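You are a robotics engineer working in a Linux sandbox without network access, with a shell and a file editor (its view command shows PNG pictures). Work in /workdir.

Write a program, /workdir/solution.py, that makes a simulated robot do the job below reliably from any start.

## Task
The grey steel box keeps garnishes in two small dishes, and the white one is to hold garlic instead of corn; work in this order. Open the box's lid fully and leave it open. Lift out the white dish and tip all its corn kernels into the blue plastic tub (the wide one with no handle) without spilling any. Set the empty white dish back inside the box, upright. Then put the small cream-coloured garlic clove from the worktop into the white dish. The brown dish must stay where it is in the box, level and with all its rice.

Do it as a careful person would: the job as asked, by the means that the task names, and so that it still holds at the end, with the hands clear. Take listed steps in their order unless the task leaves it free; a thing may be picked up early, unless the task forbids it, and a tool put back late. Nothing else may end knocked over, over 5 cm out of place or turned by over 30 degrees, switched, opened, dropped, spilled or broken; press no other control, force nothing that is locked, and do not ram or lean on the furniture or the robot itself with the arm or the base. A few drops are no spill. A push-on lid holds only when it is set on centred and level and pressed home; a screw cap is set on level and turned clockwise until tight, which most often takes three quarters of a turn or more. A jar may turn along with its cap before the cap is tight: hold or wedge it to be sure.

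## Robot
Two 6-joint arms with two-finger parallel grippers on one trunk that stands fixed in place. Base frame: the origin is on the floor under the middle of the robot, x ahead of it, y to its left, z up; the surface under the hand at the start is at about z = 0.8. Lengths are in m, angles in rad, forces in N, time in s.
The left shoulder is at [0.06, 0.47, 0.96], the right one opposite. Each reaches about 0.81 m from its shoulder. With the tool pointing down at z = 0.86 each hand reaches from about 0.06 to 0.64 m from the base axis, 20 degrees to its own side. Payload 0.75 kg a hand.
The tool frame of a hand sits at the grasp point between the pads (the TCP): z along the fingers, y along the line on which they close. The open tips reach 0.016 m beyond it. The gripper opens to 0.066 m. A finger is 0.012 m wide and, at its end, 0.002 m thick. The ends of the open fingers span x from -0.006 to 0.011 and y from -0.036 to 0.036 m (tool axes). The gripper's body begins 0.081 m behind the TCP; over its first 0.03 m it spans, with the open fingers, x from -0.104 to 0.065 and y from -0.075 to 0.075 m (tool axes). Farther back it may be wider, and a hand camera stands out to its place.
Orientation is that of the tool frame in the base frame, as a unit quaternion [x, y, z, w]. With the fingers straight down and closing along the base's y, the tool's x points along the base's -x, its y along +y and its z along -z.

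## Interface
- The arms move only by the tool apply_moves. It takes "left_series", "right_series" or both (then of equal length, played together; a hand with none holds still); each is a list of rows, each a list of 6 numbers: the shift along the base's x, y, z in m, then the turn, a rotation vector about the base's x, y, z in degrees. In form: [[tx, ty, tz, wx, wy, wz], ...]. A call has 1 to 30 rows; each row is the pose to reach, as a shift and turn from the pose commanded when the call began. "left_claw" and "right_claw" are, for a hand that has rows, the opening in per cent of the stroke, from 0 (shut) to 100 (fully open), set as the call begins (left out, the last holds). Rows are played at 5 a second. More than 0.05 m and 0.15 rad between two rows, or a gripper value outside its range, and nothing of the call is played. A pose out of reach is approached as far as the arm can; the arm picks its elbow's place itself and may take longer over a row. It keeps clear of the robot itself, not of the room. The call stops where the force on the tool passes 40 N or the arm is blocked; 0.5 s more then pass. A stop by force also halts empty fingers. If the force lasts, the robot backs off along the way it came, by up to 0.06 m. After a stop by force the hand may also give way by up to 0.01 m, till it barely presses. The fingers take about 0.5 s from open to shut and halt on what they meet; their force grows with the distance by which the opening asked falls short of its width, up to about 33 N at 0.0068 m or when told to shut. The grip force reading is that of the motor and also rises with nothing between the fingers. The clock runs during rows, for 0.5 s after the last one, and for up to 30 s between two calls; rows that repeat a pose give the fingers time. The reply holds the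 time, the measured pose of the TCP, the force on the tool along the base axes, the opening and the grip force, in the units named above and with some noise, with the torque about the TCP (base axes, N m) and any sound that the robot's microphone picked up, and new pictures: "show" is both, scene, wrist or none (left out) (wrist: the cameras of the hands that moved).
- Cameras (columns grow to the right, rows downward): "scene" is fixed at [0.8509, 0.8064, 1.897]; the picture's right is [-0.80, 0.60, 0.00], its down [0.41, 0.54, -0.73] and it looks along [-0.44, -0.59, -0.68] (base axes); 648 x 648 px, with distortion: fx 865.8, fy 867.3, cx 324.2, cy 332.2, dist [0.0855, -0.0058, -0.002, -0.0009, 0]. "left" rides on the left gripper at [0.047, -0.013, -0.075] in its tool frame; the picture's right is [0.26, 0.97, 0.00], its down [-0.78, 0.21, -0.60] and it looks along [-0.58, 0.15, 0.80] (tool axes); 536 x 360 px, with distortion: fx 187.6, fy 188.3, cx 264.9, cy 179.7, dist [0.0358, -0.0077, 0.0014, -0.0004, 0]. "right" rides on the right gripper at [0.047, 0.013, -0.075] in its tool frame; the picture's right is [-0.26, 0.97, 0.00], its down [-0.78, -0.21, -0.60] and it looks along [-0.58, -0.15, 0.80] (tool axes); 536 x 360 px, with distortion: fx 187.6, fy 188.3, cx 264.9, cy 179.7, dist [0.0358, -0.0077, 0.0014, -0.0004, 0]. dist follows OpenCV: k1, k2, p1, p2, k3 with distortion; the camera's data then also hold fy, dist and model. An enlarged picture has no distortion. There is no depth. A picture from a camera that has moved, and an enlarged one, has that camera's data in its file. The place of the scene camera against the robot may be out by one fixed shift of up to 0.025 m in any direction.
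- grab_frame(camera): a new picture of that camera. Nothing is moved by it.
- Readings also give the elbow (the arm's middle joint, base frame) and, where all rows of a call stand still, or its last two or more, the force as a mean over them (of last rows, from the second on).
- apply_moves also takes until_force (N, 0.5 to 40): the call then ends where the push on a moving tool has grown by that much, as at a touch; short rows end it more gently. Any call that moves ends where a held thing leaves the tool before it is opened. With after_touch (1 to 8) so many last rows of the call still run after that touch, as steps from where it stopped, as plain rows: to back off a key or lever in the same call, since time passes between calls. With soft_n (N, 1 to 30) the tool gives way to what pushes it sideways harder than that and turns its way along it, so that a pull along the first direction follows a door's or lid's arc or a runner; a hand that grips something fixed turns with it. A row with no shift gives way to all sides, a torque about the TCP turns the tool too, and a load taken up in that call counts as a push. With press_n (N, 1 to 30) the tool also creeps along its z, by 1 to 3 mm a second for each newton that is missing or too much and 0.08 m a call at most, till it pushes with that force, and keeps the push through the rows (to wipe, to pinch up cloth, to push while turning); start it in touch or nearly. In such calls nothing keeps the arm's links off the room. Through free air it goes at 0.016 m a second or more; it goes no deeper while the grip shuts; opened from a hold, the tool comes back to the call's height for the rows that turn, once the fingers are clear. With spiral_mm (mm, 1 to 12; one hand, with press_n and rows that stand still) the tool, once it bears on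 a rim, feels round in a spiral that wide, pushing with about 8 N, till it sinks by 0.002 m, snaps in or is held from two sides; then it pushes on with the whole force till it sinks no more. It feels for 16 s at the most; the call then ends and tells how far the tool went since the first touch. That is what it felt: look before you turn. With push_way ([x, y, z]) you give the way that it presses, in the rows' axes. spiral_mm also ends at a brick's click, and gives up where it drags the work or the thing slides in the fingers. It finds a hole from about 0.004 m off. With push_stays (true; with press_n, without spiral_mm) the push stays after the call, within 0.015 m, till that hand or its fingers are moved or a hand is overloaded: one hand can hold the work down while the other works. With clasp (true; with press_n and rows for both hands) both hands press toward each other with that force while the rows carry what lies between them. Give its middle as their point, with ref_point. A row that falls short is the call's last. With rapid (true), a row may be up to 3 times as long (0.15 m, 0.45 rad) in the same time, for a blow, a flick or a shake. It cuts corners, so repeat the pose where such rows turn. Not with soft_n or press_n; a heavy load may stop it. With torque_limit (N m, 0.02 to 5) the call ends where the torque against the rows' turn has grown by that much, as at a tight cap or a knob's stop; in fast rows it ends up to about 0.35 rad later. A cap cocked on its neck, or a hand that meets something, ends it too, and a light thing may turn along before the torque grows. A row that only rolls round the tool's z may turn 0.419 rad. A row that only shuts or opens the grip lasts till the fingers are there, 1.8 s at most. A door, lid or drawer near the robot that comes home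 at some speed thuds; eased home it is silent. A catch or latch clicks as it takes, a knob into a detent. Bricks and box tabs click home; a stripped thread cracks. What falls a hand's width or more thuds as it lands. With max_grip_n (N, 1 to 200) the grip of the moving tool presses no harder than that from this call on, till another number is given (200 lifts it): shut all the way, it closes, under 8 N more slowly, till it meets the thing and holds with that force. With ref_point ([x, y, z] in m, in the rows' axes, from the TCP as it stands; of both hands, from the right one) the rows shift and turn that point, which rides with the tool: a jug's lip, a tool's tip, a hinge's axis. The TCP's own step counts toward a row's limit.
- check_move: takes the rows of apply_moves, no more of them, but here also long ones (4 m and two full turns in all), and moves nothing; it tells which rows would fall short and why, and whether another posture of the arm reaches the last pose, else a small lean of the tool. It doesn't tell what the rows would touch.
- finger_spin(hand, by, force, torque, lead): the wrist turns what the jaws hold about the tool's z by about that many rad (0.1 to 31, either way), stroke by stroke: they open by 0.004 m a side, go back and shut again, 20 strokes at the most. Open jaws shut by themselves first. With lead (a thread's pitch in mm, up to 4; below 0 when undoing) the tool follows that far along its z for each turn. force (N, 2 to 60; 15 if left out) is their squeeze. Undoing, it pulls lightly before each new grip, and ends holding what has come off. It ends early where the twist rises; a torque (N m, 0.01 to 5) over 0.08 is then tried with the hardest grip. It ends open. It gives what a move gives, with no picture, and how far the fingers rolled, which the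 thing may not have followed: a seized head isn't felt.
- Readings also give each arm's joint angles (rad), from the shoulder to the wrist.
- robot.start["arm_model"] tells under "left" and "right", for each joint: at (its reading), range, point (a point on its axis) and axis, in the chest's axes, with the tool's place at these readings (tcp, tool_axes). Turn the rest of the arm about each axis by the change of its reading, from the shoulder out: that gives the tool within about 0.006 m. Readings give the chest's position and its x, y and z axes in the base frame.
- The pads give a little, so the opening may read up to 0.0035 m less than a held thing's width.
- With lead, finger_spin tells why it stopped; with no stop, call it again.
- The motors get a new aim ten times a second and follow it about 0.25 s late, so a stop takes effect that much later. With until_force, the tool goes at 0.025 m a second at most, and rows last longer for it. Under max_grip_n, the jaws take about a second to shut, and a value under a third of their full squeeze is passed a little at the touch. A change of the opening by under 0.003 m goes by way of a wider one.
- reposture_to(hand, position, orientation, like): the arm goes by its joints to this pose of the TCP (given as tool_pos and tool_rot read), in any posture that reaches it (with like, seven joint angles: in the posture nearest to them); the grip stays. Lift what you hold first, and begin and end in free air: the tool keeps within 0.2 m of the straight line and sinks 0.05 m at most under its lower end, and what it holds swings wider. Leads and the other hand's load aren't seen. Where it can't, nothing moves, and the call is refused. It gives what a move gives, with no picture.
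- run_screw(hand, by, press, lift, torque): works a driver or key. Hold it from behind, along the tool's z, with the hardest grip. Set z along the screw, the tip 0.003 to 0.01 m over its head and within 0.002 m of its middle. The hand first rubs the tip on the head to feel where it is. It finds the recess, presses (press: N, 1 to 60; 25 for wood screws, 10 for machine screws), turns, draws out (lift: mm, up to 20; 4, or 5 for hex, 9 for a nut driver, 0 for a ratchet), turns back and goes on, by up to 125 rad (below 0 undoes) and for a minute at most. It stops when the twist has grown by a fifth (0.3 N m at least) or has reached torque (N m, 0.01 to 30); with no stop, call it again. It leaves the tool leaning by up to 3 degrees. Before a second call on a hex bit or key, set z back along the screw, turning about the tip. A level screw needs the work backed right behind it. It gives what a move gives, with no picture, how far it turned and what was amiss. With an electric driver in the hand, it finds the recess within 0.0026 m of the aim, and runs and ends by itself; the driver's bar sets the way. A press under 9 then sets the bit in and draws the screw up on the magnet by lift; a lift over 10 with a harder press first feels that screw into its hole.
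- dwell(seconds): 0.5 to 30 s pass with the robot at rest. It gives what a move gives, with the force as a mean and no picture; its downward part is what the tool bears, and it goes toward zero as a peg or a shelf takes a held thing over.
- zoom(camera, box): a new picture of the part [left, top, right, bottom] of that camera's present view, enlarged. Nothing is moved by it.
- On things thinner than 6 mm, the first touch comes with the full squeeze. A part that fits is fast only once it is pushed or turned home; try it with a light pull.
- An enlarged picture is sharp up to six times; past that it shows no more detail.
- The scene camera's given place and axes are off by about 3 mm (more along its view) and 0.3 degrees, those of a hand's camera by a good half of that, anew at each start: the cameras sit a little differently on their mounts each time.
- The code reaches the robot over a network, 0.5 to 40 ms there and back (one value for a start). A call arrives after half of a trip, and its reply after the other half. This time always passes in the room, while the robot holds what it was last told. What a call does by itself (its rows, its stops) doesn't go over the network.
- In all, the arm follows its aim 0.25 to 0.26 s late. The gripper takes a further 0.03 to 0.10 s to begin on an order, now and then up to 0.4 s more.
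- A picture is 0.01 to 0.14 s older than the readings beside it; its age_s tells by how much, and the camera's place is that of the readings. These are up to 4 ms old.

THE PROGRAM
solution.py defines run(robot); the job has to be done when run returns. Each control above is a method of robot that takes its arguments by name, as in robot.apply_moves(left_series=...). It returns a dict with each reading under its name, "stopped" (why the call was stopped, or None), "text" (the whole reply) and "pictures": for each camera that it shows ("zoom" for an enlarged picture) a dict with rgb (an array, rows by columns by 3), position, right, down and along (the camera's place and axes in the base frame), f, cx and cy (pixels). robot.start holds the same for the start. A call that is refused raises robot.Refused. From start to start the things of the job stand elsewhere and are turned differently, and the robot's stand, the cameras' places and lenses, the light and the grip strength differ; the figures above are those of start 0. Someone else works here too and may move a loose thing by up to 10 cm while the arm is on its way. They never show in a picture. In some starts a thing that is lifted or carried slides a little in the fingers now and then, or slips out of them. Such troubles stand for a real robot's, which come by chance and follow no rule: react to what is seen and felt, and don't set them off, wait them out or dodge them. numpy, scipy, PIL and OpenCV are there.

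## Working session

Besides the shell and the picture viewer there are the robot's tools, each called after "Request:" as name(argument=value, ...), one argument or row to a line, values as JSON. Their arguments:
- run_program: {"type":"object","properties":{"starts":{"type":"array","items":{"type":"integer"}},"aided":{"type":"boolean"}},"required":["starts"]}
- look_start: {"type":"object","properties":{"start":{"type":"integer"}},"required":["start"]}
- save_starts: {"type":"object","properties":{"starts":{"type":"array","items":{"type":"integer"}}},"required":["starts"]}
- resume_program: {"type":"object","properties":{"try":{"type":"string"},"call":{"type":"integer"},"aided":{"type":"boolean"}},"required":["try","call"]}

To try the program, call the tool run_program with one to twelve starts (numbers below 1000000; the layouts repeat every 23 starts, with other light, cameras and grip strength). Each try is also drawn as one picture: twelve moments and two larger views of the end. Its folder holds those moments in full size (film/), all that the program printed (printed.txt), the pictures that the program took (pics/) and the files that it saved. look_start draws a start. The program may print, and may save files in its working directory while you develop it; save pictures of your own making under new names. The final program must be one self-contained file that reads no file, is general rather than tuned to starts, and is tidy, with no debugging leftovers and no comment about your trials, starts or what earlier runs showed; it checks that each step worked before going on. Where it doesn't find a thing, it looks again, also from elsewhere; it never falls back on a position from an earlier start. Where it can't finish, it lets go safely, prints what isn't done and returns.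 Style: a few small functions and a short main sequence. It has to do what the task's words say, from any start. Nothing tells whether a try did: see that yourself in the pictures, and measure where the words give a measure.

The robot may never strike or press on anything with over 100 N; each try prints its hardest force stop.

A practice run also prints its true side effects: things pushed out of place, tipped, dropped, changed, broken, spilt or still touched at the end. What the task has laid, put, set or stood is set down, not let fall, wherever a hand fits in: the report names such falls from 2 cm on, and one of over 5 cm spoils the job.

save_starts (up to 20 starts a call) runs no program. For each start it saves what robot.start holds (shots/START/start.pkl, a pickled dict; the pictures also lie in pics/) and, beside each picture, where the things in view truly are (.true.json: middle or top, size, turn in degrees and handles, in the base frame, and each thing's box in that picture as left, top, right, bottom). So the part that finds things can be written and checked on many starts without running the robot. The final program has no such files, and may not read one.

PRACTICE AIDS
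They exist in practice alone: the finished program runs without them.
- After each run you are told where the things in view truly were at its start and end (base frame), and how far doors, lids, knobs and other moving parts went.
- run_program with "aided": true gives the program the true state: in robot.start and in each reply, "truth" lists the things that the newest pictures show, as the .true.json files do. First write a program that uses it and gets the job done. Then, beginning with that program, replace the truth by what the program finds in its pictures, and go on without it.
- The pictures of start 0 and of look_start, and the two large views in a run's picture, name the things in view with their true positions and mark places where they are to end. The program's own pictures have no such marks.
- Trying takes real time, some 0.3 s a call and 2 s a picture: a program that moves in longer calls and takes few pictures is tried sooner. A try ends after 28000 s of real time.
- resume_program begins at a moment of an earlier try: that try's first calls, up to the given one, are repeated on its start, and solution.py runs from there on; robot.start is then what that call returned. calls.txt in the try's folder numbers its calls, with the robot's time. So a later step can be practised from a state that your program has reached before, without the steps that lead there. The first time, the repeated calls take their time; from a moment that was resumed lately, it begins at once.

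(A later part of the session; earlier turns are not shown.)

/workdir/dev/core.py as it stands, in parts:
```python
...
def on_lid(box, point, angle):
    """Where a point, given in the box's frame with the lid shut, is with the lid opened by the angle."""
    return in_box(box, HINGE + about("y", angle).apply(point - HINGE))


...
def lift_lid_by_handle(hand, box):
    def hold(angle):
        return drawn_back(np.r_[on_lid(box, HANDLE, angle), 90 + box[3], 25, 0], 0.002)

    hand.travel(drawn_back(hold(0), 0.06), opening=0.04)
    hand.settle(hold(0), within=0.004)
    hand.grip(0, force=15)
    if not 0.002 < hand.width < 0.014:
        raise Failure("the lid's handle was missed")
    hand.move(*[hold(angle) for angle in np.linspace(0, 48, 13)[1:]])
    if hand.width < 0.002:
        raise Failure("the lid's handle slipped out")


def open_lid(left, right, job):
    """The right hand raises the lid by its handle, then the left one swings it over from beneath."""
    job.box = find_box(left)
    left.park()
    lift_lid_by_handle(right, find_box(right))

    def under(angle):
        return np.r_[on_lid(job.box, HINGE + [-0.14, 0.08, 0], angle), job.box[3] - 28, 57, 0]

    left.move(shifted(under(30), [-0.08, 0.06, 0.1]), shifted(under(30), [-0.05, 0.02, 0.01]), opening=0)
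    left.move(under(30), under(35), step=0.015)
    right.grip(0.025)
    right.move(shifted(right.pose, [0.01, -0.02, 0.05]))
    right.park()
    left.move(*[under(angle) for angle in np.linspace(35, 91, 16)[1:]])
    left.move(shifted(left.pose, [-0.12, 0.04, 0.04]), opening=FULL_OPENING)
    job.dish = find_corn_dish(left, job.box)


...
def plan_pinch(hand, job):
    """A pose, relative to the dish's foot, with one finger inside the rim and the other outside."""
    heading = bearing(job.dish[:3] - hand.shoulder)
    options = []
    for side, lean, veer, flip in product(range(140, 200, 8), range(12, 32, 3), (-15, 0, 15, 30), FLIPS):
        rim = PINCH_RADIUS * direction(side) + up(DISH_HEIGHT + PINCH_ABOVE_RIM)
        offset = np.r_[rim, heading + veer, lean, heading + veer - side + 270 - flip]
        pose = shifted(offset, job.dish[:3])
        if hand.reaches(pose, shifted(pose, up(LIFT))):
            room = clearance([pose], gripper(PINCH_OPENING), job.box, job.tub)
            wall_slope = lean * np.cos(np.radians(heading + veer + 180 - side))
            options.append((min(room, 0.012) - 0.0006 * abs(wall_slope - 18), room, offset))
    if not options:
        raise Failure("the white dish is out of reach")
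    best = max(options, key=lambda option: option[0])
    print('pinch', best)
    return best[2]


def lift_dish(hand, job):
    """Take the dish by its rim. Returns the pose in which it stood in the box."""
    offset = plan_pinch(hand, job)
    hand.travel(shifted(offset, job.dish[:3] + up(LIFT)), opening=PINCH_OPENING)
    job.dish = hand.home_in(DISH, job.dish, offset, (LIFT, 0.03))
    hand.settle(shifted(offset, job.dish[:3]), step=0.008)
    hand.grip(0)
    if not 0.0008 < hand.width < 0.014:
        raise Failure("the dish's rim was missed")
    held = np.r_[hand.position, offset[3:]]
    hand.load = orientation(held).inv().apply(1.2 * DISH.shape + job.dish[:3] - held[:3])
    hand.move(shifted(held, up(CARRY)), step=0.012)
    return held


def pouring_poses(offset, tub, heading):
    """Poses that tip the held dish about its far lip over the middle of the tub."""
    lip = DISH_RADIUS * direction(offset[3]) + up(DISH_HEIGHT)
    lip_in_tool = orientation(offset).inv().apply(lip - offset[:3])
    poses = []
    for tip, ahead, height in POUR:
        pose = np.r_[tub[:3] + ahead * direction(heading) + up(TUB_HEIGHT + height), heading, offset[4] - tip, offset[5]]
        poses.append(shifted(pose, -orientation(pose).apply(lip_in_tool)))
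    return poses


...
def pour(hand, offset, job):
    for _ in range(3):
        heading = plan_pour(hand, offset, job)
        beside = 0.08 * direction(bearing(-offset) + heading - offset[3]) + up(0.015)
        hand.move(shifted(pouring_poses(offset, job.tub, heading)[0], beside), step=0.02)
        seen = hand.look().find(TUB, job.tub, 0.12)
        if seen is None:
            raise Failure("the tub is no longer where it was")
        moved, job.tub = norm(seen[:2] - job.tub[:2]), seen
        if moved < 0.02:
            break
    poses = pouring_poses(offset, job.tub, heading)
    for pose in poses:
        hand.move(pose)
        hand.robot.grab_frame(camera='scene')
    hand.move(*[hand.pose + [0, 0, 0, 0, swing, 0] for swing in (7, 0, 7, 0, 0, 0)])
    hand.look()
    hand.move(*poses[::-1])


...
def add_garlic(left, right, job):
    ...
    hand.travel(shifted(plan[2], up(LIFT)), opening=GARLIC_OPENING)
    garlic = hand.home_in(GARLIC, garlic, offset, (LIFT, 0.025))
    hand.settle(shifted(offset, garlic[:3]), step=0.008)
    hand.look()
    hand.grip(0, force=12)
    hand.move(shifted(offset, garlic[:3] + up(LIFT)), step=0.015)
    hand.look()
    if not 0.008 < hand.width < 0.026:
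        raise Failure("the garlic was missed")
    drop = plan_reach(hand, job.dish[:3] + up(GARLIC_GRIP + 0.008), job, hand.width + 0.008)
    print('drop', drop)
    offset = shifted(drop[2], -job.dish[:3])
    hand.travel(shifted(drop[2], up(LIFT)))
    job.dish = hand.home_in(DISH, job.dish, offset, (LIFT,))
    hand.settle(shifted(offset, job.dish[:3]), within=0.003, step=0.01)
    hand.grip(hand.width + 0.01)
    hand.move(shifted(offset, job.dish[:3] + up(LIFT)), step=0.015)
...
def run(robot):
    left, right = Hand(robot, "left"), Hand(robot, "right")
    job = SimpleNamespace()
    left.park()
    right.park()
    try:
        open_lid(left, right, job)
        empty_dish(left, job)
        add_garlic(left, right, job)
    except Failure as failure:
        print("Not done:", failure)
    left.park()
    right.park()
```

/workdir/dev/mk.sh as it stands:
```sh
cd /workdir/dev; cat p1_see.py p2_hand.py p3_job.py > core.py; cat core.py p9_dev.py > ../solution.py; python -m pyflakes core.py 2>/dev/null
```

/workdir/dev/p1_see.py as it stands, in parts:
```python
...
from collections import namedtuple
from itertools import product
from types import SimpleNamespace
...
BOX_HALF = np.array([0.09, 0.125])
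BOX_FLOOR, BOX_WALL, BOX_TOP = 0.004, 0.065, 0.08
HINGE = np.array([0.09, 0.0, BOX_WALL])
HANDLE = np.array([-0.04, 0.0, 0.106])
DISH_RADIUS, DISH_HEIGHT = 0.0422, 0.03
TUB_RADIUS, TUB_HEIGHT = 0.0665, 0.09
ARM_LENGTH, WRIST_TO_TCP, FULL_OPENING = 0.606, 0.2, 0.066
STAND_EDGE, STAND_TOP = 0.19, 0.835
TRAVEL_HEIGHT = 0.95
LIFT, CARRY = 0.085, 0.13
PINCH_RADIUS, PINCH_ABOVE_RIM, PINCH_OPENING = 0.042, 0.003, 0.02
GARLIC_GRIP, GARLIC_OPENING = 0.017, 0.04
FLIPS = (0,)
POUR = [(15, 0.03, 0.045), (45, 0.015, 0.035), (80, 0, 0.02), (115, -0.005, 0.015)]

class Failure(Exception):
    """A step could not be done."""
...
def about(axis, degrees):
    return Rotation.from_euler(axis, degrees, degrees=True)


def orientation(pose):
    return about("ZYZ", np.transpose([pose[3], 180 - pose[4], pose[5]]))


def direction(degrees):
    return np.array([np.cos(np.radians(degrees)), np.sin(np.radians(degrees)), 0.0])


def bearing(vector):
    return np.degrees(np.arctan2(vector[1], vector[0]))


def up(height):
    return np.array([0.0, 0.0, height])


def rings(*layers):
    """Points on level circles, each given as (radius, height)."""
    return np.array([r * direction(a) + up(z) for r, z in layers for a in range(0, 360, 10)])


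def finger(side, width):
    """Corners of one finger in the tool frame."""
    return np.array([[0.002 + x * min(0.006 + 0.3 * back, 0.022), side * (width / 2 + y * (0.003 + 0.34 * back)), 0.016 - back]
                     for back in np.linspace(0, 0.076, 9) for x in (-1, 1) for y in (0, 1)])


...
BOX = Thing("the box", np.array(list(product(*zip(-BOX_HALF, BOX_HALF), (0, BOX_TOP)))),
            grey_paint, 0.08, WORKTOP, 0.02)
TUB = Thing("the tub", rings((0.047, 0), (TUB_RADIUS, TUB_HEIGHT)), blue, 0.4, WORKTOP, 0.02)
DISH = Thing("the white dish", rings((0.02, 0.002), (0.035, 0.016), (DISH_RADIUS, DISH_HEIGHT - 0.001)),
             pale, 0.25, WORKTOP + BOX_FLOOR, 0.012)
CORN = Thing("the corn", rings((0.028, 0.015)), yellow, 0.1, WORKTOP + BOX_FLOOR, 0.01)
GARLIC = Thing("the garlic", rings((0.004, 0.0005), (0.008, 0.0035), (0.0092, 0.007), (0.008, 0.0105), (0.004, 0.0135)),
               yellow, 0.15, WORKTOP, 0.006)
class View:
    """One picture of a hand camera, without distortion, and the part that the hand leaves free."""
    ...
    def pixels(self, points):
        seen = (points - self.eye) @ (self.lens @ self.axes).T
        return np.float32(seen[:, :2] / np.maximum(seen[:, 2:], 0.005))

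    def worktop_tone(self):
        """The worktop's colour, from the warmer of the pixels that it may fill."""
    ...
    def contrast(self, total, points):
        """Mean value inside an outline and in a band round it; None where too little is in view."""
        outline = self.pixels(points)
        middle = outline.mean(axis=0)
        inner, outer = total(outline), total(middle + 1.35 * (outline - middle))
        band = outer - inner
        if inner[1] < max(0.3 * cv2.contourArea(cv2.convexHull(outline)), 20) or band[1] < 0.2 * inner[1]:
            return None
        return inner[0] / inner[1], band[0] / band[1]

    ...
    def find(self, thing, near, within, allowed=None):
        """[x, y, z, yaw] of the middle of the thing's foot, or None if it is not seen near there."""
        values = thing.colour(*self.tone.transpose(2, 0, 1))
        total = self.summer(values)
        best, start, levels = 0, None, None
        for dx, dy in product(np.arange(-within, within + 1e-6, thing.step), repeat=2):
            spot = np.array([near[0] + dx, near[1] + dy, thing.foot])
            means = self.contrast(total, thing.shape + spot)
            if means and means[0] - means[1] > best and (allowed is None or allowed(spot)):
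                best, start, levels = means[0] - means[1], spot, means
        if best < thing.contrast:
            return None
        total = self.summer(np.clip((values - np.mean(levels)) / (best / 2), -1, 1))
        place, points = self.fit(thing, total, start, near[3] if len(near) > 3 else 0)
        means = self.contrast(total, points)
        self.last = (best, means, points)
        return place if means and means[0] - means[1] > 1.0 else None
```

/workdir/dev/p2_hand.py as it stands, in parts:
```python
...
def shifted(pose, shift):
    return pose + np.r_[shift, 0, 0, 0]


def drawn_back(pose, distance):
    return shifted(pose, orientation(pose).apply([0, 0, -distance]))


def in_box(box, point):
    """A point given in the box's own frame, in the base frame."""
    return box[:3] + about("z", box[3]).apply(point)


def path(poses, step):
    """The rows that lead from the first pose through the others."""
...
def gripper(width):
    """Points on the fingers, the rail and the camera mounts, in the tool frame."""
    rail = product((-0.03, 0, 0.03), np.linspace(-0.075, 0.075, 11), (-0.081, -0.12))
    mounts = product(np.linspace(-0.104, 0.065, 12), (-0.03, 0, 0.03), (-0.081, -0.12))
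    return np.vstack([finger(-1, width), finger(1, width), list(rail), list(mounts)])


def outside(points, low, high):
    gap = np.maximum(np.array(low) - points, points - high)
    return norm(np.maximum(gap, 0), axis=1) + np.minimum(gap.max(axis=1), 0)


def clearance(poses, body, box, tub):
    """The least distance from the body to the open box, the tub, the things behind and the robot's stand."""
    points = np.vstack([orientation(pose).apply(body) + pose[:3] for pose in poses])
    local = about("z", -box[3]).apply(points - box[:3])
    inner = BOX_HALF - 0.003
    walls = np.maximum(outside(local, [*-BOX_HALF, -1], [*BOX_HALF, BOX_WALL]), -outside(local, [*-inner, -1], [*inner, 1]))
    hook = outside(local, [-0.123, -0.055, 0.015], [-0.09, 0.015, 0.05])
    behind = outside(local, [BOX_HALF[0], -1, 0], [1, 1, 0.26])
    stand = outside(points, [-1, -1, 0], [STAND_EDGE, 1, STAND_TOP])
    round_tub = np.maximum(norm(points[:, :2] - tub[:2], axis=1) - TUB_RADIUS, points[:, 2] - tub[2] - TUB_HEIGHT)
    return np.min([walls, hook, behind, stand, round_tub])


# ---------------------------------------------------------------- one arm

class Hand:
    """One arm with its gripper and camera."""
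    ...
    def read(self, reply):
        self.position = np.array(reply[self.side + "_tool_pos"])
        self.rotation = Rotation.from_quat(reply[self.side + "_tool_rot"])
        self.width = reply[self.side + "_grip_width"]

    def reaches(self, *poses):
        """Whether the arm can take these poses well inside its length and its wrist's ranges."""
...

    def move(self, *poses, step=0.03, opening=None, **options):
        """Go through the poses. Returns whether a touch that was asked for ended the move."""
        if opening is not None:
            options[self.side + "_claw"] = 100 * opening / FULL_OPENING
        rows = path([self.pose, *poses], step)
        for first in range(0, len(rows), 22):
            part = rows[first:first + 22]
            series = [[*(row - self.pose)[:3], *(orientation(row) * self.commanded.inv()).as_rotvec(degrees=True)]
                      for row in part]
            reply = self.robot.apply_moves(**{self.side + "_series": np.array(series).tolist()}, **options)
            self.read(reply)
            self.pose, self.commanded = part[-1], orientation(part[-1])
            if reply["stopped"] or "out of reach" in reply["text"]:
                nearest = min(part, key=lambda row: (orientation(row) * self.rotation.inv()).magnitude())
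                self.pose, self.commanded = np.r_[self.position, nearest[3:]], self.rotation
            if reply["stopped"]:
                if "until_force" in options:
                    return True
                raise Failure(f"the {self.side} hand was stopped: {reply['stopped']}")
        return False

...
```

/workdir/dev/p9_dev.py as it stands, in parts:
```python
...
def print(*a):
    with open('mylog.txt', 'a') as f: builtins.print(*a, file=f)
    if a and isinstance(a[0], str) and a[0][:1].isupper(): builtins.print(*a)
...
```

View /tmp/a.png

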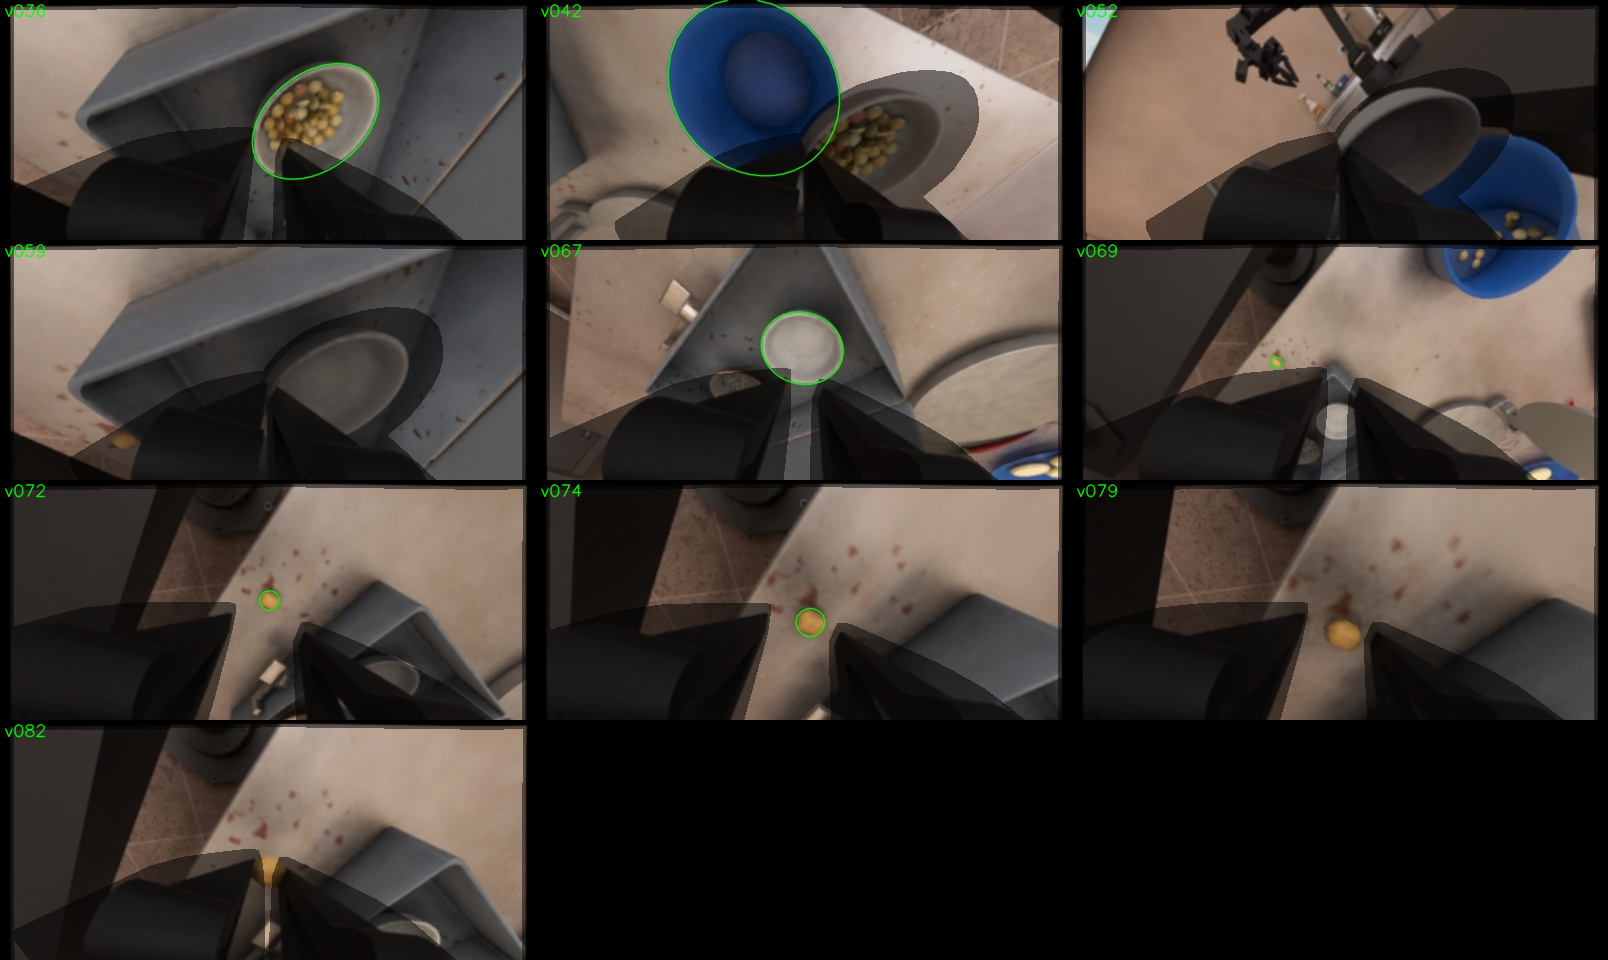

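View /tmp/b.png

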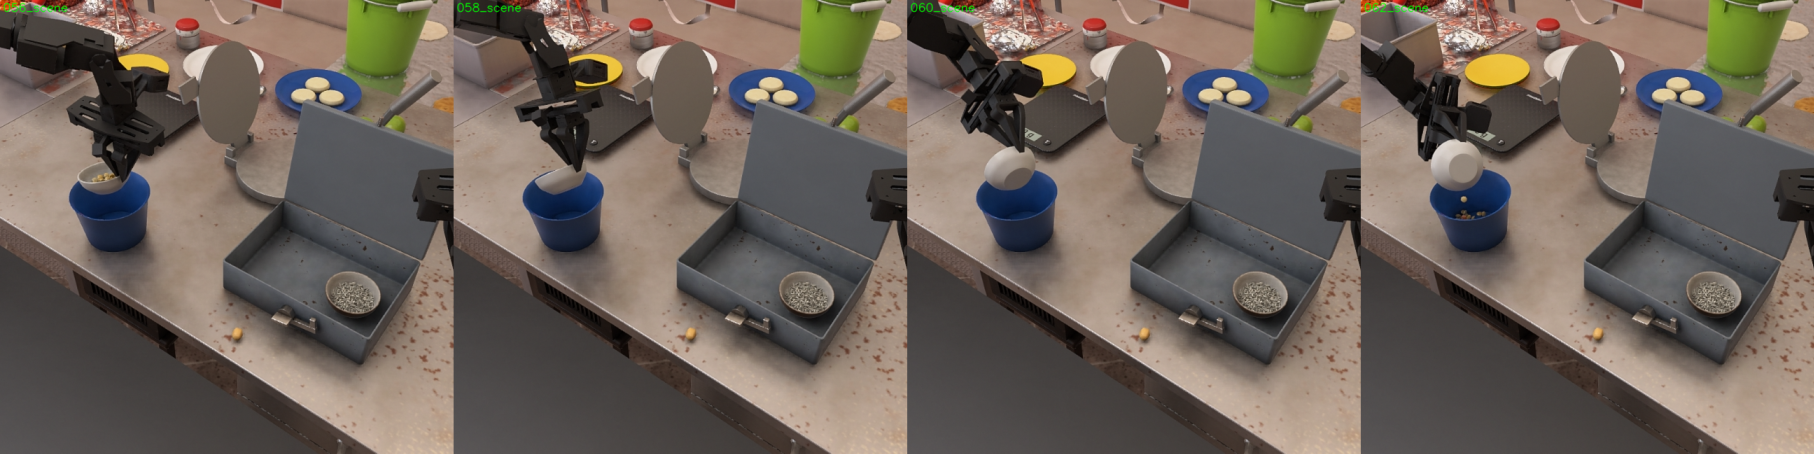

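```bash
cd /workdir/dev; python - <<'E'
s=open('p2_hand.py').read()
a=s.index("def clearance(");b=s.index("# ---------------------------------------------------------------- one arm")
s=s[:a]+'''def clearance(poses, body, box, vessels):
    """The least distance from the body to the open box, the things behind it, the stand and round vessels."""
    points = np.vstack([orientation(pose).apply(body) + pose[:3] for pose in poses])
    local = about("z", -box[3]).apply(points - box[:3])
    inner = BOX_HALF - 0.003
    walls = np.maximum(outside(local, [*-BOX_HALF, -1], [*BOX_HALF, BOX_WALL]),
                       -outside(local, [*-inner, -1], [*inner, 1]))
    hook = outside(local, [-0.123, -0.055, 0.015], [-0.09, 0.015, 0.05])
    behind = outside(local, [BOX_HALF[0], -1, 0], [1, 1, 0.25])
    stand = outside(points, [-1, -1, 0], [STAND_EDGE, 1, STAND_TOP])
    rounds = [np.maximum(norm(points[:, :2] - place[:2], axis=1) - thing.shape[:, 0].max(),
                         points[:, 2] - place[2] - thing.shape[:, 2].max()) for thing, place in vessels]
    return np.min([walls, hook, behind, stand, *rounds])


'''+s[b:]
a=s.index("    def move(self");
s=s[:a]+'''    def within_reach(self, pose):
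        """The pose, drawn in on the level if the arm is too short for it."""
        span = drawn_back(pose, WRIST_TO_TCP)[:3] - self.shoulder
        excess = norm(span[:2]) - np.sqrt((ARM_LENGTH - 0.004) ** 2 - span[2] ** 2)
        return shifted(pose, -max(excess, 0) * direction(bearing(span)))

    def play(self, rows, **options):
        series, turn = [], self.commanded
        for row in rows:
            wanted = (orientation(row) * turn.inv()).as_rotvec()
            turn = Rotation.from_rotvec(wanted * 0.145 / max(norm(wanted), 0.145)) * turn
            series.append([*(row - self.pose)[:3], *(turn * self.commanded.inv()).as_rotvec(degrees=True)])
        reply = self.robot.apply_moves(**{self.side + "_series": np.array(series).tolist()}, **options)
        self.read(reply)
        self.pose, self.commanded = rows[-1], turn
        if reply["stopped"] or "out of reach" in reply["text"]:
            nearest = min(rows, key=lambda row: (orientation(row) * self.rotation.inv()).magnitude())
            self.pose, self.commanded = np.r_[self.position, nearest[3:]], self.rotation
            raise Failure(f"the {self.side} hand was stopped ({reply['stopped'] or 'out of reach'})")

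    def move(self, *poses, step=0.03, opening=None, **options):
        if opening is not None:
            options[self.side + "_claw"] = 100 * opening / FULL_OPENING
        rows = [self.within_reach(row) for row in path([self.pose, *poses], step)]
        for first in range(0, len(rows), 22):
            self.play(rows[first:first + 22], **options)

    def settle(self, pose, within=0.004, step=0.015):
        """Come down on a pose, leading the soft arm by as much as it trails."""
        for _ in range(3):
            lead = np.clip(self.pose[:3] - self.position, [-0.008, -0.008, -0.006], 0.008)
            self.move(shifted(pose, lead), step=step)
            if norm((pose[:3] - self.position) * [1, 1, 2]) < within:
                break

    def grip(self, opening, force=200):
        self.move(*[self.pose] * 5, opening=opening, max_grip_n=force)

    def travel(self, pose, **options):
        """Go to a pose by way of a height that clears the tub and the box."""
        ends = [np.r_[p[:2], max(p[2], TRAVEL_HEIGHT), p[3:]] for p in (self.pose, pose)]
        self.move(*ends, pose, **options)

    def park(self):
        side = np.sign(self.shoulder[1])
        self.travel(np.array([0.3, 0.38 * side, 1.1, -20 * side, 0, 0]))

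    def vantage(self, point, distance):
        """The most upright pose that points the fingers at a point from a distance."""
        heading = bearing(point - self.shoulder)
        poses = [drawn_back(np.r_[point, heading, lean, heading], distance) for lean in range(0, 65, 5)]
        return next((pose for pose in poses if self.reaches(pose)), poses[-1])

    def look(self):
        reply = self.robot.grab_frame(camera=self.side)
        self.read(reply)
        parts = [finger(-1, self.width), finger(1, self.width)] + ([] if self.load is None else [self.load])
        view = View(reply["pictures"][self.side], self.position, [self.rotation.apply(p) + self.position for p in parts])
        if self.white is None:
            self.white = view.worktop_tone()
        view.tone -= self.white
        return view

    def search(self, thing, near, within, distance, **options):
        """Look for a thing from above where it should be, and if need be from round about."""
        for dx, dy in ((0, 0), (-0.06, 0), (0.07, 0), (-0.03, 0.12), (-0.03, -0.12)):
            point = np.array([near[0] + dx, near[1] + dy, thing.foot + thing.shape[:, 2].max()])
            self.travel(self.vantage(point, distance))
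            if self.load is None and self.width < FULL_OPENING - 0.005:
                self.grip(FULL_OPENING)
            place = self.look().find(thing, near, within, **options)
            if place is not None:
                return place
        raise Failure(f"{thing.name} was not found")

    def home_in(self, thing, place, offset, heights):
        """Come down on a pose that is fixed to a thing, and look again at each height on the way."""
        for height in heights:
            for _ in range(3):
                self.settle(shifted(offset, place[:3] + up(height)), within=0.015)
                seen = self.look().find(thing, place, 2 * thing.step)
                if seen is None:
                    raise Failure(f"{thing.name} is no longer where it was")
                moved, place = norm(seen[:2] - place[:2]), seen
                if moved < 0.012:
                    break
        return place

'''
open('p2_hand.py','w').write(s)
s=open('p1_see.py').read()
s=s.replace("""        for dx, dy in product(np.arange(-within, within + 1e-6, thing.step), repeat=2):""","""        for dx, dy in product(*[np.arange(-half, half + 1e-6, thing.step) for half in np.broadcast_to(within, 2)]):""")
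s=s.replace("if inner[1] < max(0.3 * cv2.contourArea(cv2.convexHull(outline)), 20) or band[1] < 0.2 * inner[1]:","if inner[1] < np.clip(0.3 * cv2.contourArea(cv2.convexHull(outline)), 20, 8000) or band[1] < 0.12 * inner[1]:")
s=s.replace("TRAVEL_HEIGHT = 0.95","TRAVEL_HEIGHT = 0.96").replace("FLIPS = (0,)\n","").replace("GARLIC_GRIP, GARLIC_OPENING = 0.017","GARLIC_GRIP, GARLIC_OPENING = 0.018")
s=s.replace("POUR = [(15, 0.03, 0.045), (45, 0.015, 0.035), (80, 0, 0.02), (115, -0.005, 0.015)]","POUR = [(15, 0.03, 0.05), (45, 0.015, 0.04), (80, 0, 0.02), (122, 0, 0.015)]")
s=s.rstrip('\n')+'''

    def yellow_area(self, dish):
        """How much of the dish's inside is yellower than the rest of it, in square metres."""
        inside = np.zeros(self.free.shape, np.uint8)
        outline = self.pixels(rings((0.036, DISH_HEIGHT)) + dish[:3])
        cv2.fillConvexPoly(inside, cv2.convexHull(np.int32(outline)), 1)
        tones = self.tone[(inside > 0) & self.free]
        tint = (tones[:, 0] + tones[:, 1]) / 2 - tones[:, 2]
        return np.pi * 0.036 ** 2 * np.sum(tint > np.percentile(tint, 25) + 0.15) / inside.sum()

'''
open('p1_see.py','w').write(s)
E
cat > p3_job.py <<'E'

# ---------------------------------------------------------------- the lid

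def on_lid(box, point, angle):
    """Where a point, given in the box's frame with the lid shut, is with the lid opened by the angle."""
    return in_box(box, HINGE + about("y", angle).apply(point - HINGE))


def at_handle(box, angle):
    return drawn_back(np.r_[on_lid(box, HANDLE, angle), 90 + box[3], 25, 0], 0.004)


def under_lid(box, angle):
    return np.r_[on_lid(box, HINGE + [-0.14, 0.08, 0], angle), box[3] - 28, 57, 0]


def take_handle(hand, box):
    """Grip the lid's handle. Returns the box's place as this hand sees it."""
    seen = hand.search(BOX, box, 0.12, 0.22)
    offset = shifted(drawn_back(at_handle(seen, 0), 0.08), -seen[:3])
    hand.travel(shifted(offset, seen[:3]))
    seen = hand.home_in(BOX, seen, offset, [0])
    if norm(seen[:2] - box[:2]) > 0.035:
        raise Failure("the box is no longer where it was")
    hand.move(drawn_back(at_handle(seen, 0), 0.04), opening=0.04)
    hand.settle(at_handle(seen, 0), within=0.008)
    hand.grip(0, force=15)
    if not 0.002 < hand.width < 0.014:
        raise Failure("the lid's handle was missed")
    return seen


def open_lid(left, right, job):
    """The right hand raises the lid by its handle, then the left one swings it over from beneath."""
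    job.box = left.search(BOX, left.search(BOX, [0.43, -0.1], 0.16, 0.24), 0.04, 0.2)
    left.park()
    box = take_handle(right, job.box)
    arc = [at_handle(box, angle) for angle in range(0, 49, 4)]
    approach = [shifted(under_lid(job.box, 30), shift) for shift in ([-0.08, 0.06, 0.1], [-0.05, 0.02, 0.01], [0, 0, 0])]
    right.move(*arc[1:])
    if right.width < 0.002:
        raise Failure("the lid's handle slipped out")
    left.move(*approach[:2], opening=0)
    left.move(approach[2], under_lid(job.box, 36), step=0.015)
    right.grip(0.025)
    right.move(shifted(right.pose, [0.01, -0.02, 0.05]))
    right.park()
    left.move(*[under_lid(job.box, angle) for angle in np.linspace(36, 91, 16)[1:]])
    left.move(shifted(left.pose, [-0.12, 0.04, 0.04]), opening=FULL_OPENING)
    corn = left.search(CORN, in_box(job.box, [0, 0.03, 0]), (0.06, 0.11), 0.19)
    job.dish = left.search(DISH, corn, 0.024, 0.17)
    job.other_dish = np.r_[2 * job.box[:2] - job.dish[:2], job.dish[2]]


# ---------------------------------------------------------------- the corn

def best_of(options, what):
    """The entry with the highest merit among (merit, entry) pairs."""
    if not options:
        raise Failure(f"{what} is out of reach")
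    print('best', what, max(options, key=lambda option: option[0]))
    return max(options, key=lambda option: option[0])[1]


def plan_pinch(hand, job):
    """A pose, relative to the dish's foot, with one finger inside the rim and the other outside."""
    toward = bearing(job.dish[:3] - hand.shoulder)
    body = gripper(PINCH_OPENING)
    options = []
    for side, lean, veer in product(range(140, 200, 8), range(12, 36, 3), (-15, 0, 15, 30)):
        rim = PINCH_RADIUS * direction(side) + up(DISH_HEIGHT + PINCH_ABOVE_RIM)
        offset = np.r_[rim, toward + veer, lean, toward + veer - side + 270]
        pose = shifted(offset, job.dish[:3])
        if hand.reaches(pose, shifted(pose, up(LIFT))):
            room = clearance([pose], body, job.box, [(TUB, job.tub)])
            outward_lean = -lean * np.cos(np.radians(toward + veer - side))
            options.append((min(room, 0.012) - 0.0006 * abs(outward_lean - DISH_WALL_SLOPE), offset))
    return best_of(options, DISH.name)


def take_dish(hand, job):
    """Grip the dish by its rim. Returns the hand's pose relative to the dish's foot."""
    offset = plan_pinch(hand, job)
    hand.travel(shifted(offset, job.dish[:3] + up(LIFT)), opening=PINCH_OPENING)
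    job.dish = hand.home_in(DISH, job.dish, offset, (LIFT, 0.03))
    hand.settle(shifted(offset, job.dish[:3]), step=0.008)
    hand.grip(0)
    if not THINNEST_GRIP < hand.width < 0.014:
        raise Failure("the dish's rim was missed")
    offset = np.r_[hand.position - job.dish[:3], offset[3:]]
    hand.load = orientation(offset).inv().apply(DISH.shape * [1.15, 1.15, 1] - offset[:3])
    return offset


def pouring_poses(offset, tub, heading):
    """Poses that tip the held dish about its far lip over the middle of the tub."""
    lip = orientation(offset).inv().apply(DISH_RADIUS * direction(offset[3]) + up(DISH_HEIGHT) - offset[:3])
    poses = []
    for tip, ahead, height in POUR:
        pose = np.r_[tub[:3] + ahead * direction(heading) + up(TUB_HEIGHT + height), heading, offset[4] - tip, offset[5]]
        poses.append(shifted(pose, -orientation(pose).apply(lip)))
    return poses


def plan_pour(hand, offset, job):
    """The direction in which the dish is tipped with the most room."""
    straight = offset[5] + bearing(job.tub[:3] - hand.shoulder)
    options = []
    for heading in straight + np.arange(-160, 161, 10):
        poses = pouring_poses(offset, job.tub, heading)
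        if hand.reaches(*poses):
            room = clearance(poses, gripper(0.004), job.box, [(TUB, job.tub)])
            options.append((min(room, 0.025) - 0.00005 * abs(heading - offset[3]), heading))
    return best_of(options, TUB.name)


def pour(hand, offset, job):
    for _ in range(4):
        heading = plan_pour(hand, offset, job)
        beside = 0.08 * direction(bearing(-offset) + heading - offset[3]) + up(0.015)
        hand.move(shifted(pouring_poses(offset, job.tub, heading)[0], beside), step=0.02)
        seen = hand.look().find(TUB, job.tub, 0.12)
        if seen is None:
            raise Failure("the tub is no longer where it was")
        moved, job.tub = norm(seen[:2] - job.tub[:2]), seen
        if moved < 0.02:
            break
    poses = pouring_poses(offset, job.tub, heading)
    hand.move(*poses[:3], step=0.02)
    hand.move(poses[3], step=0.005)
    hand.robot.grab_frame(camera='scene')
    hand.move(*[poses[3] + [0, 0, 0, 0, swing, 0] for swing in (0, 6, 0, 6, 0, 0, 0)])
    hand.move(*poses[2::-1])


def empty_dish(left, right, job):
    job.tub = left.search(TUB, [0.4, 0.22], 0.2, 0.22)
    job.dish = left.search(DISH, job.dish, 0.036, 0.15)
    offset = take_dish(left, job)
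    stood = left.pose
    try:
        left.move(shifted(stood, up(CARRY)), step=0.012)
        pour(left, offset, job)
    finally:
        left.move(shifted(stood, up(CARRY)), step=0.02)
        left.move(shifted(stood, up(0.03)), step=0.02)
        left.move(stood, step=0.008)
        left.grip(PINCH_OPENING)
        left.load = None
        left.move(shifted(stood, up(LIFT)), step=0.015)
    job.dish = left.search(DISH, job.dish, 0.036, 0.15)
    area = left.look().yellow_area(job.dish)
    print('yellow', area * 1e6)
    if area > 15e-6:
        raise Failure("corn is left in the white dish")


# ---------------------------------------------------------------- the garlic

def reach_options(hand, point, opening, box, vessels):
    """Poses with the fingers at a point, as (merit, pose): roomy, upright and with level fingertips."""
    toward = bearing(point - hand.shoulder)
    body = gripper(opening)
    options = []
    for lean, veer, spin in product((0, 10, 20, 30, 40), range(-60, 90, 30), range(-120, 150, 30)):
        pose = np.r_[point, toward + veer, lean, veer + spin]
        if (lean or not veer) and hand.reaches(pose, shifted(pose, up(LIFT))):
            slant = abs(orientation(pose).apply([0, 1, 0])[2])
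            room = clearance([pose], body, box, vessels)
            options.append((min(room, 0.016) - 0.0002 * lean - 0.03 * slant - 0.00001 * abs(spin), pose))
    return options


def plan_garlic(hands, garlic, job):
    """The hand that best takes the garlic and brings it into the dish, and its two poses relative to them."""
    vessels = [(TUB, job.tub), (DISH, job.other_dish), (DISH, job.dish)]
    options = []
    for hand in hands:
        picks = reach_options(hand, garlic[:3] + up(GARLIC_GRIP), GARLIC_OPENING, job.box, vessels)
        drops = reach_options(hand, job.dish[:3] + up(GARLIC_GRIP + 0.007), 0.026, job.box, vessels[:2])
        if picks and drops:
            pick, drop = (max(found, key=lambda option: option[0]) for found in (picks, drops))
            options.append((2 * pick[0] + drop[0], (hand, shifted(pick[1], -garlic[:3]), shifted(drop[1], -job.dish[:3]))))
    return best_of(options, GARLIC.name)


def garlic_in_dish(hand, job):
    job.dish = hand.search(DISH, job.dish, 0.036, 0.15)
    return hand.look().find(GARLIC._replace(foot=job.dish[2] + 0.004), job.dish, 0.024) is not None


def add_garlic(left, right, job):
    def in_the_open(spot):
        return all(norm(spot[:2] - place[:2]) > radius
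                   for place, radius in ((job.tub, 0.055), (job.dish, 0.04), (job.other_dish, 0.045)))

    garlic = left.search(GARLIC, [0.32, 0.05], (0.09, 0.3), 0.25, allowed=in_the_open)
    hand, pick, drop = plan_garlic((left, right), garlic, job)
    if hand is right:
        left.park()
    garlic = hand.search(GARLIC, garlic, 0.03, 0.15, allowed=in_the_open)
    hand.travel(shifted(pick, garlic[:3] + up(LIFT)), opening=GARLIC_OPENING)
    garlic = hand.home_in(GARLIC, garlic, pick, (LIFT, 0.025))
    hand.settle(shifted(pick, garlic[:3]), step=0.008)
    hand.look()
    hand.grip(0, force=12)
    hand.move(shifted(hand.pose, up(LIFT)), step=0.015)
    if not 0.008 < hand.width < 0.026:
        raise Failure("the garlic was missed")
    hand.load = GARLIC.shape
    hand.travel(shifted(drop, job.dish[:3] + up(LIFT)))
    job.dish = hand.home_in(DISH, job.dish, drop, [LIFT, 0.04])
    hand.settle(shifted(drop, job.dish[:3]), within=0.006, step=0.01)
    hand.grip(hand.width + 0.01)
    hand.load = None
    hand.move(shifted(hand.pose, up(LIFT)), step=0.015)
    if not garlic_in_dish(hand, job):
        raise Failure("the garlic is not in the white dish")


# ---------------------------------------------------------------- the job

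def withdraw(*hands):
    for hand in hands:
        with suppress(Failure):
            hand.grip(max(hand.width + 0.012, 0.02) if hand.width < 0.05 else FULL_OPENING)
            hand.load = None
            hand.park()


def run(robot):
    hands = Hand(robot, "left"), Hand(robot, "right")
    job = SimpleNamespace()
    steps = [(open_lid, "open the lid"), (empty_dish, "empty the white dish into the tub"),
             (add_garlic, "put the garlic into the white dish")]
    withdraw(*hands)
    for number, (step, _) in enumerate(steps):
        for _ in range(TRIES):
            try:
                step(*hands, job)
                break
            except Failure as failure:
                print(f"Trouble: {failure}")
                withdraw(*hands)
        else:
            print("Not done:", "; ".join(name for _, name in steps[number:]))
            return
    withdraw(*hands)
E
sed -i 's/^from itertools import product/from contextlib import suppress\nfrom itertools import product/; s/^LIFT, CARRY = 0.085, 0.13/LIFT, CARRY = 0.085, 0.13\nTRIES = 3\nTHINNEST_GRIP = 0.0008\nDISH_WALL_SLOPE = 18/' p1_see.py; sh mk.sh
cat > sum.py <<'E'
import sys,glob,re
# sum.py run-prefix : compact summary of dev logs
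for d in sorted(glob.glob(f'/workdir/runs/{sys.argv[1]}_start*'),key=lambda d:int(d.split('start')[1])):
    L=open(d+'/mylog.txt').read().split('\n');o=[]
    for l in L:
        m=re.match(r'  see (\d+) (\w) the (?:white )?(\w+) (.*) vs truth (.*?) (\[[^\[]*\]|None)$',l)
        if m:
            e=m.group(5);c=m.group(6).strip('[]').split(',')[0]
            o.append(f"{m.group(3)[0]}{m.group(2)}"+('✗' if m.group(4)=='None' else '' if e=='None' else '(%s)'%','.join('%.0f'%float(x) for x in e.strip('[]').split()))+c[1:])
        elif l[:1].isupper() or l.startswith('yellow') or 'REACH' in l: o.append('<'+l[:60]+'>')
    print(d.split('/')[-1],' '.join(o))
E
```

```text
(no output)
```

Request:
run_program(
  starts=[0,2,4,10],
  aided=true,
)

```text
start 0: the program ran to its end; ended at 11 s after 6 calls; force stops 0; side effects: none; picture: runs/011_start0/film.png
truly, at the start (base frame, m): cash box lid middle [0.429, -0.12, 0.873], turned to -0.0 degrees (shut 0.0, open 100.0); plastic tub middle [0.366, 0.185, 0.845], turned -7.0 degrees; garlic clove middle [0.289, -0.1, 0.807], turned -147.0 degrees; cash box hook middle [0.331, -0.131, 0.834], turned to 80.0 degrees (shut 0.0, open 80.0); cash box middle [0.43, -0.12, 0.832], turned -90.0 degrees; press lever middle [0.65, -0.1, 0.997], turned to 115.0 degrees (shut -14.0, open 115.0); kitchen scale tare button middle [0.544, 0.365, 0.819], slid to -0.0 (shut 0.0, open 0.002)
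truly, at the end (base frame, m): cash box lid middle [0.429, -0.12, 0.873], turned to -0.0 degrees (shut 0.0, open 100.0); plastic tub middle [0.366, 0.185, 0.845], turned -7.0 degrees; garlic clove middle [0.289, -0.1, 0.807], turned -147.0 degrees; cash box hook middle [0.331, -0.131, 0.834], turned to 80.0 degrees (shut 0.0, open 80.0); cash box middle [0.43, -0.12, 0.832], turned -90.0 degrees; press lever middle [0.65, -0.1, 0.997], turned to 115.0 degrees (shut -14.0, open 115.0); plastic cup middle [0.57, -0.45, 0.854], turned -90.0 degrees; press plate middle [0.647, 0.215, 0.933], turned to 105.0 degrees (shut 0.0, open 105.0); tortilla press middle [0.65, 0.071, 0.843], turned -90.0 degrees; enamel mug middle [0.57, -0.59, 0.84], turned -70.0 degrees; sealed salt shaker middle [0.7, -0.18, 0.844], turned -90.0 degrees
truly, parts that move: cash box lid turns from 0 (shut) to 100 (open) degrees: -0 at the start, -0 to -0 on the way, -0 at the end; cash box hook turns from 0 (shut) to 80 (open) degrees: 80 at the start, 80 to 80 on the way, 80 at the end; press lever turns from -14 (shut) to 115 (open) degrees: 115 at the start, 115 to 115 on the way, 115 at the end; kitchen scale tare button slides from 0 (shut) to 2 (open) mm: -0 at the start, -0 to -0 on the way, -0 at the end; press plate turns from 0 (shut) to 105 (open) degrees: 105 at the start, 105 to 105 on the way, 105 at the end
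 = left.search(BOX, left.search(BOX, [0.43, -0.1], 0.16, 0.24), 0.04, 0.2)
                               ~~~~~~~~~~~^^^^^^^^^^^^^^^^^^^^^^^^^^^^^^^
  File "solution.py", line 367, in search
    place = self.look().find(thing, near, within, **options)
            ~~~~~~~~~^^
  File "solution.py", line 662, in _l
    v = _look(s); v.n = _S['n']; v.white = s.white; v.side = s.side; v.truth = _S['rep'].get('truth'); v.last = None
  File "solution.py", line 352, in look
    self.read(reply)
    ~~~~~~~~~^^^^^^^
  File "solution.py", line 280, in read
    self.position = np.array(reply[self.side + "_tool_pos"])
                             ~~~~~^^^^^^^^^^^^^^^^^^^^^^^^^
KeyError: 'left_tool_pos'

start 2: the program ran to its end; ended at 13 s after 6 calls; force stops 0; side effects: none; picture: runs/011_start2/film.png
truly, at the start (base frame, m): cash box lid middle [0.479, -0.12, 0.873], turned to -0.0 degrees (shut 0.0, open 100.0); plastic tub middle [0.47, 0.133, 0.845], turned 62.0 degrees; garlic clove middle [0.302, 0.097, 0.807], turned -144.0 degrees; cash box hook middle [0.381, -0.131, 0.834], turned to 80.0 degrees (shut 0.0, open 80.0); cash box middle [0.48, -0.12, 0.832], turned -90.0 degrees
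truly, at the end (base frame, m): cash box lid middle [0.479, -0.12, 0.873], turned to -0.0 degrees (shut 0.0, open 100.0); plastic tub middle [0.47, 0.133, 0.845], turned 62.0 degrees; garlic clove middle [0.302, 0.097, 0.807], turned -144.0 degrees; cash box hook middle [0.381, -0.131, 0.834], turned to 80.0 degrees (shut 0.0, open 80.0); cash box middle [0.48, -0.12, 0.832], turned -90.0 degrees; press lever middle [0.7, -0.1, 0.997], turned to 115.0 degrees (shut -14.0, open 115.0); plastic cup middle [0.62, -0.45, 0.854], turned -90.0 degrees; press plate middle [0.697, 0.215, 0.933], turned to 105.0 degrees (shut 0.0, open 105.0); tortilla press middle [0.7, 0.072, 0.843], turned -90.0 degrees
truly, parts that move: cash box lid turns from 0 (shut) to 100 (open) degrees: -0 at the start, -0 to -0 on the way, -0 at the end; cash box hook turns from 0 (shut) to 80 (open) degrees: 80 at the start, 80 to 80 on the way, 80 at the end; kitchen scale tare button slides from 0 (shut) to 2 (open) mm: -0 at the start, -0 to -0 on the way, -0 at the end; press lever turns from -14 (shut) to 115 (open) degrees: 115 at the start, 115 to 115 on the way, 115 at the end; press plate turns from 0 (shut) to 105 (open) degrees: 105 at the start, 105 to 105 on the way, 105 at the end
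 = left.search(BOX, left.search(BOX, [0.43, -0.1], 0.16, 0.24), 0.04, 0.2)
                               ~~~~~~~~~~~^^^^^^^^^^^^^^^^^^^^^^^^^^^^^^^
  File "solution.py", line 367, in search
    place = self.look().find(thing, near, within, **options)
            ~~~~~~~~~^^
  File "solution.py", line 662, in _l
    v = _look(s); v.n = _S['n']; v.white = s.white; v.side = s.side; v.truth = _S['rep'].get('truth'); v.last = None
  File "solution.py", line 352, in look
    self.read(reply)
    ~~~~~~~~~^^^^^^^
  File "solution.py", line 280, in read
    self.position = np.array(reply[self.side + "_tool_pos"])
                             ~~~~~^^^^^^^^^^^^^^^^^^^^^^^^^
KeyError: 'left_tool_pos'

start 4: the program ran to its end; ended at 13 s after 6 calls; force stops 0; side effects: none; picture: runs/011_start4/film.png
truly, at the start (base frame, m): cash box lid middle [0.429, -0.07, 0.873], turned to -0.0 degrees (shut 0.0, open 100.0); plastic tub middle [0.394, 0.143, 0.845], turned 1.0 degrees; garlic clove middle [0.266, 0.031, 0.807], turned -11.0 degrees; cash box hook middle [0.331, -0.081, 0.834], turned to 80.0 degrees (shut 0.0, open 80.0); cash box middle [0.43, -0.07, 0.832], turned -90.0 degrees; press lever middle [0.65, -0.05, 0.997], turned to 115.0 degrees (shut -14.0, open 115.0)
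truly, at the end (base frame, m): cash box lid middle [0.429, -0.07, 0.873], turned to -0.0 degrees (shut 0.0, open 100.0); plastic tub middle [0.394, 0.143, 0.845], turned 1.0 degrees; garlic clove middle [0.266, 0.031, 0.807], turned -11.0 degrees; cash box hook middle [0.331, -0.081, 0.834], turned to 80.0 degrees (shut 0.0, open 80.0); cash box middle [0.43, -0.07, 0.832], turned -90.0 degrees; press lever middle [0.65, -0.05, 0.997], turned to 115.0 degrees (shut -14.0, open 115.0); plastic cup middle [0.57, -0.4, 0.854], turned -90.0 degrees; enamel mug middle [0.57, -0.54, 0.84], turned -70.0 degrees; tortilla press middle [0.65, 0.121, 0.843], turned -90.0 degrees; press plate middle [0.647, 0.265, 0.933], turned to 105.0 degrees (shut 0.0, open 105.0); sealed salt shaker middle [0.7, -0.13, 0.844], turned -90.0 degrees
truly, parts that move: cash box lid turns from 0 (shut) to 100 (open) degrees: -0 at the start, -0 to -0 on the way, -0 at the end; cash box hook turns from 0 (shut) to 80 (open) degrees: 80 at the start, 80 to 80 on the way, 80 at the end; press lever turns from -14 (shut) to 115 (open) degrees: 115 at the start, 115 to 115 on the way, 115 at the end; kitchen scale tare button slides from 0 (shut) to 2 (open) mm: -0 at the start, -0 to -0 on the way, -0 at the end; press plate turns from 0 (shut) to 105 (open) degrees: 105 at the start, 105 to 105 on the way, 105 at the end
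 = left.search(BOX, left.search(BOX, [0.43, -0.1], 0.16, 0.24), 0.04, 0.2)
                               ~~~~~~~~~~~^^^^^^^^^^^^^^^^^^^^^^^^^^^^^^^
  File "solution.py", line 367, in search
    place = self.look().find(thing, near, within, **options)
            ~~~~~~~~~^^
  File "solution.py", line 662, in _l
    v = _look(s); v.n = _S['n']; v.white = s.white; v.side = s.side; v.truth = _S['rep'].get('truth'); v.last = None
  File "solution.py", line 352, in look
    self.read(reply)
    ~~~~~~~~~^^^^^^^
  File "solution.py", line 280, in read
    self.position = np.array(reply[self.side + "_tool_pos"])
                             ~~~~~^^^^^^^^^^^^^^^^^^^^^^^^^
KeyError: 'left_tool_pos'

start 10: the program ran to its end; ended at 11 s after 6 calls; force stops 0; side effects: none; picture: runs/011_start10/film.png
truly, at the start (base frame, m): cash box lid middle [0.429, -0.17, 0.873], turned to -0.0 degrees (shut 0.0, open 100.0); plastic tub middle [0.451, 0.193, 0.845], turned -93.0 degrees; garlic clove middle [0.253, 0.08, 0.807], turned -1.0 degrees; cash box hook middle [0.331, -0.181, 0.834], turned to 80.0 degrees (shut 0.0, open 80.0); cash box middle [0.43, -0.17, 0.832], turned -90.0 degrees; press lever middle [0.65, -0.15, 0.997], turned to 115.0 degrees (shut -14.0, open 115.0); kitchen scale tare button middle [0.544, 0.315, 0.819], slid to -0.0 (shut 0.0, open 0.002)
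truly, at the end (base frame, m): cash box lid middle [0.429, -0.17, 0.873], turned to -0.0 degrees (shut 0.0, open 100.0); plastic tub middle [0.451, 0.193, 0.845], turned -93.0 degrees; garlic clove middle [0.253, 0.08, 0.807], turned -1.0 degrees; cash box hook middle [0.331, -0.181, 0.834], turned to 80.0 degrees (shut 0.0, open 80.0); cash box middle [0.43, -0.17, 0.832], turned -90.0 degrees; press lever middle [0.65, -0.15, 0.997], turned to 115.0 degrees (shut -14.0, open 115.0); press plate middle [0.647, 0.165, 0.933], turned to 105.0 degrees (shut 0.0, open 105.0); plastic cup middle [0.57, -0.5, 0.854], turned -90.0 degrees; tortilla press middle [0.65, 0.022, 0.843], turned -90.0 degrees; enamel mug middle [0.57, -0.64, 0.84], turned -70.0 degrees
truly, parts that move: cash box lid turns from 0 (shut) to 100 (open) degrees: -0 at the start, -0 to -0 on the way, -0 at the end; cash box hook turns from 0 (shut) to 80 (open) degrees: 80 at the start, 80 to 80 on the way, 80 at the end; press lever turns from -14 (shut) to 115 (open) degrees: 115 at the start, 115 to 115 on the way, 115 at the end; kitchen scale tare button slides from 0 (shut) to 2 (open) mm: -0 at the start, -0 to -0 on the way, -0 at the end; press plate turns from 0 (shut) to 105 (open) degrees: 105 at the start, 105 to 105 on the way, 105 at the end
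 = left.search(BOX, left.search(BOX, [0.43, -0.1], 0.16, 0.24), 0.04, 0.2)
                               ~~~~~~~~~~~^^^^^^^^^^^^^^^^^^^^^^^^^^^^^^^
  File "solution.py", line 367, in search
    place = self.look().find(thing, near, within, **options)
            ~~~~~~~~~^^
  File "solution.py", line 662, in _l
    v = _look(s); v.n = _S['n']; v.white = s.white; v.side = s.side; v.truth = _S['rep'].get('truth'); v.last = None
  File "solution.py", line 352, in look
    self.read(reply)
    ~~~~~~~~~^^^^^^^
  File "solution.py", line 280, in read
    self.position = np.array(reply[self.side + "_tool_pos"])
                             ~~~~~^^^^^^^^^^^^^^^^^^^^^^^^^
KeyError: 'left_tool_pos'
```

```bash
cd /workdir/dev; python - <<'E'
s=open('p2_hand.py').read()
s=s.replace("""        reply = self.robot.grab_frame(camera=self.side)
        self.read(reply)
""","""        picture = self.robot.grab_frame(camera=self.side)["pictures"][self.side]
""").replace('View(reply["pictures"][self.side], ','View(picture, ')
open('p2_hand.py','w').write(s)
E
sh mk.sh
```

```text
(no output)
```

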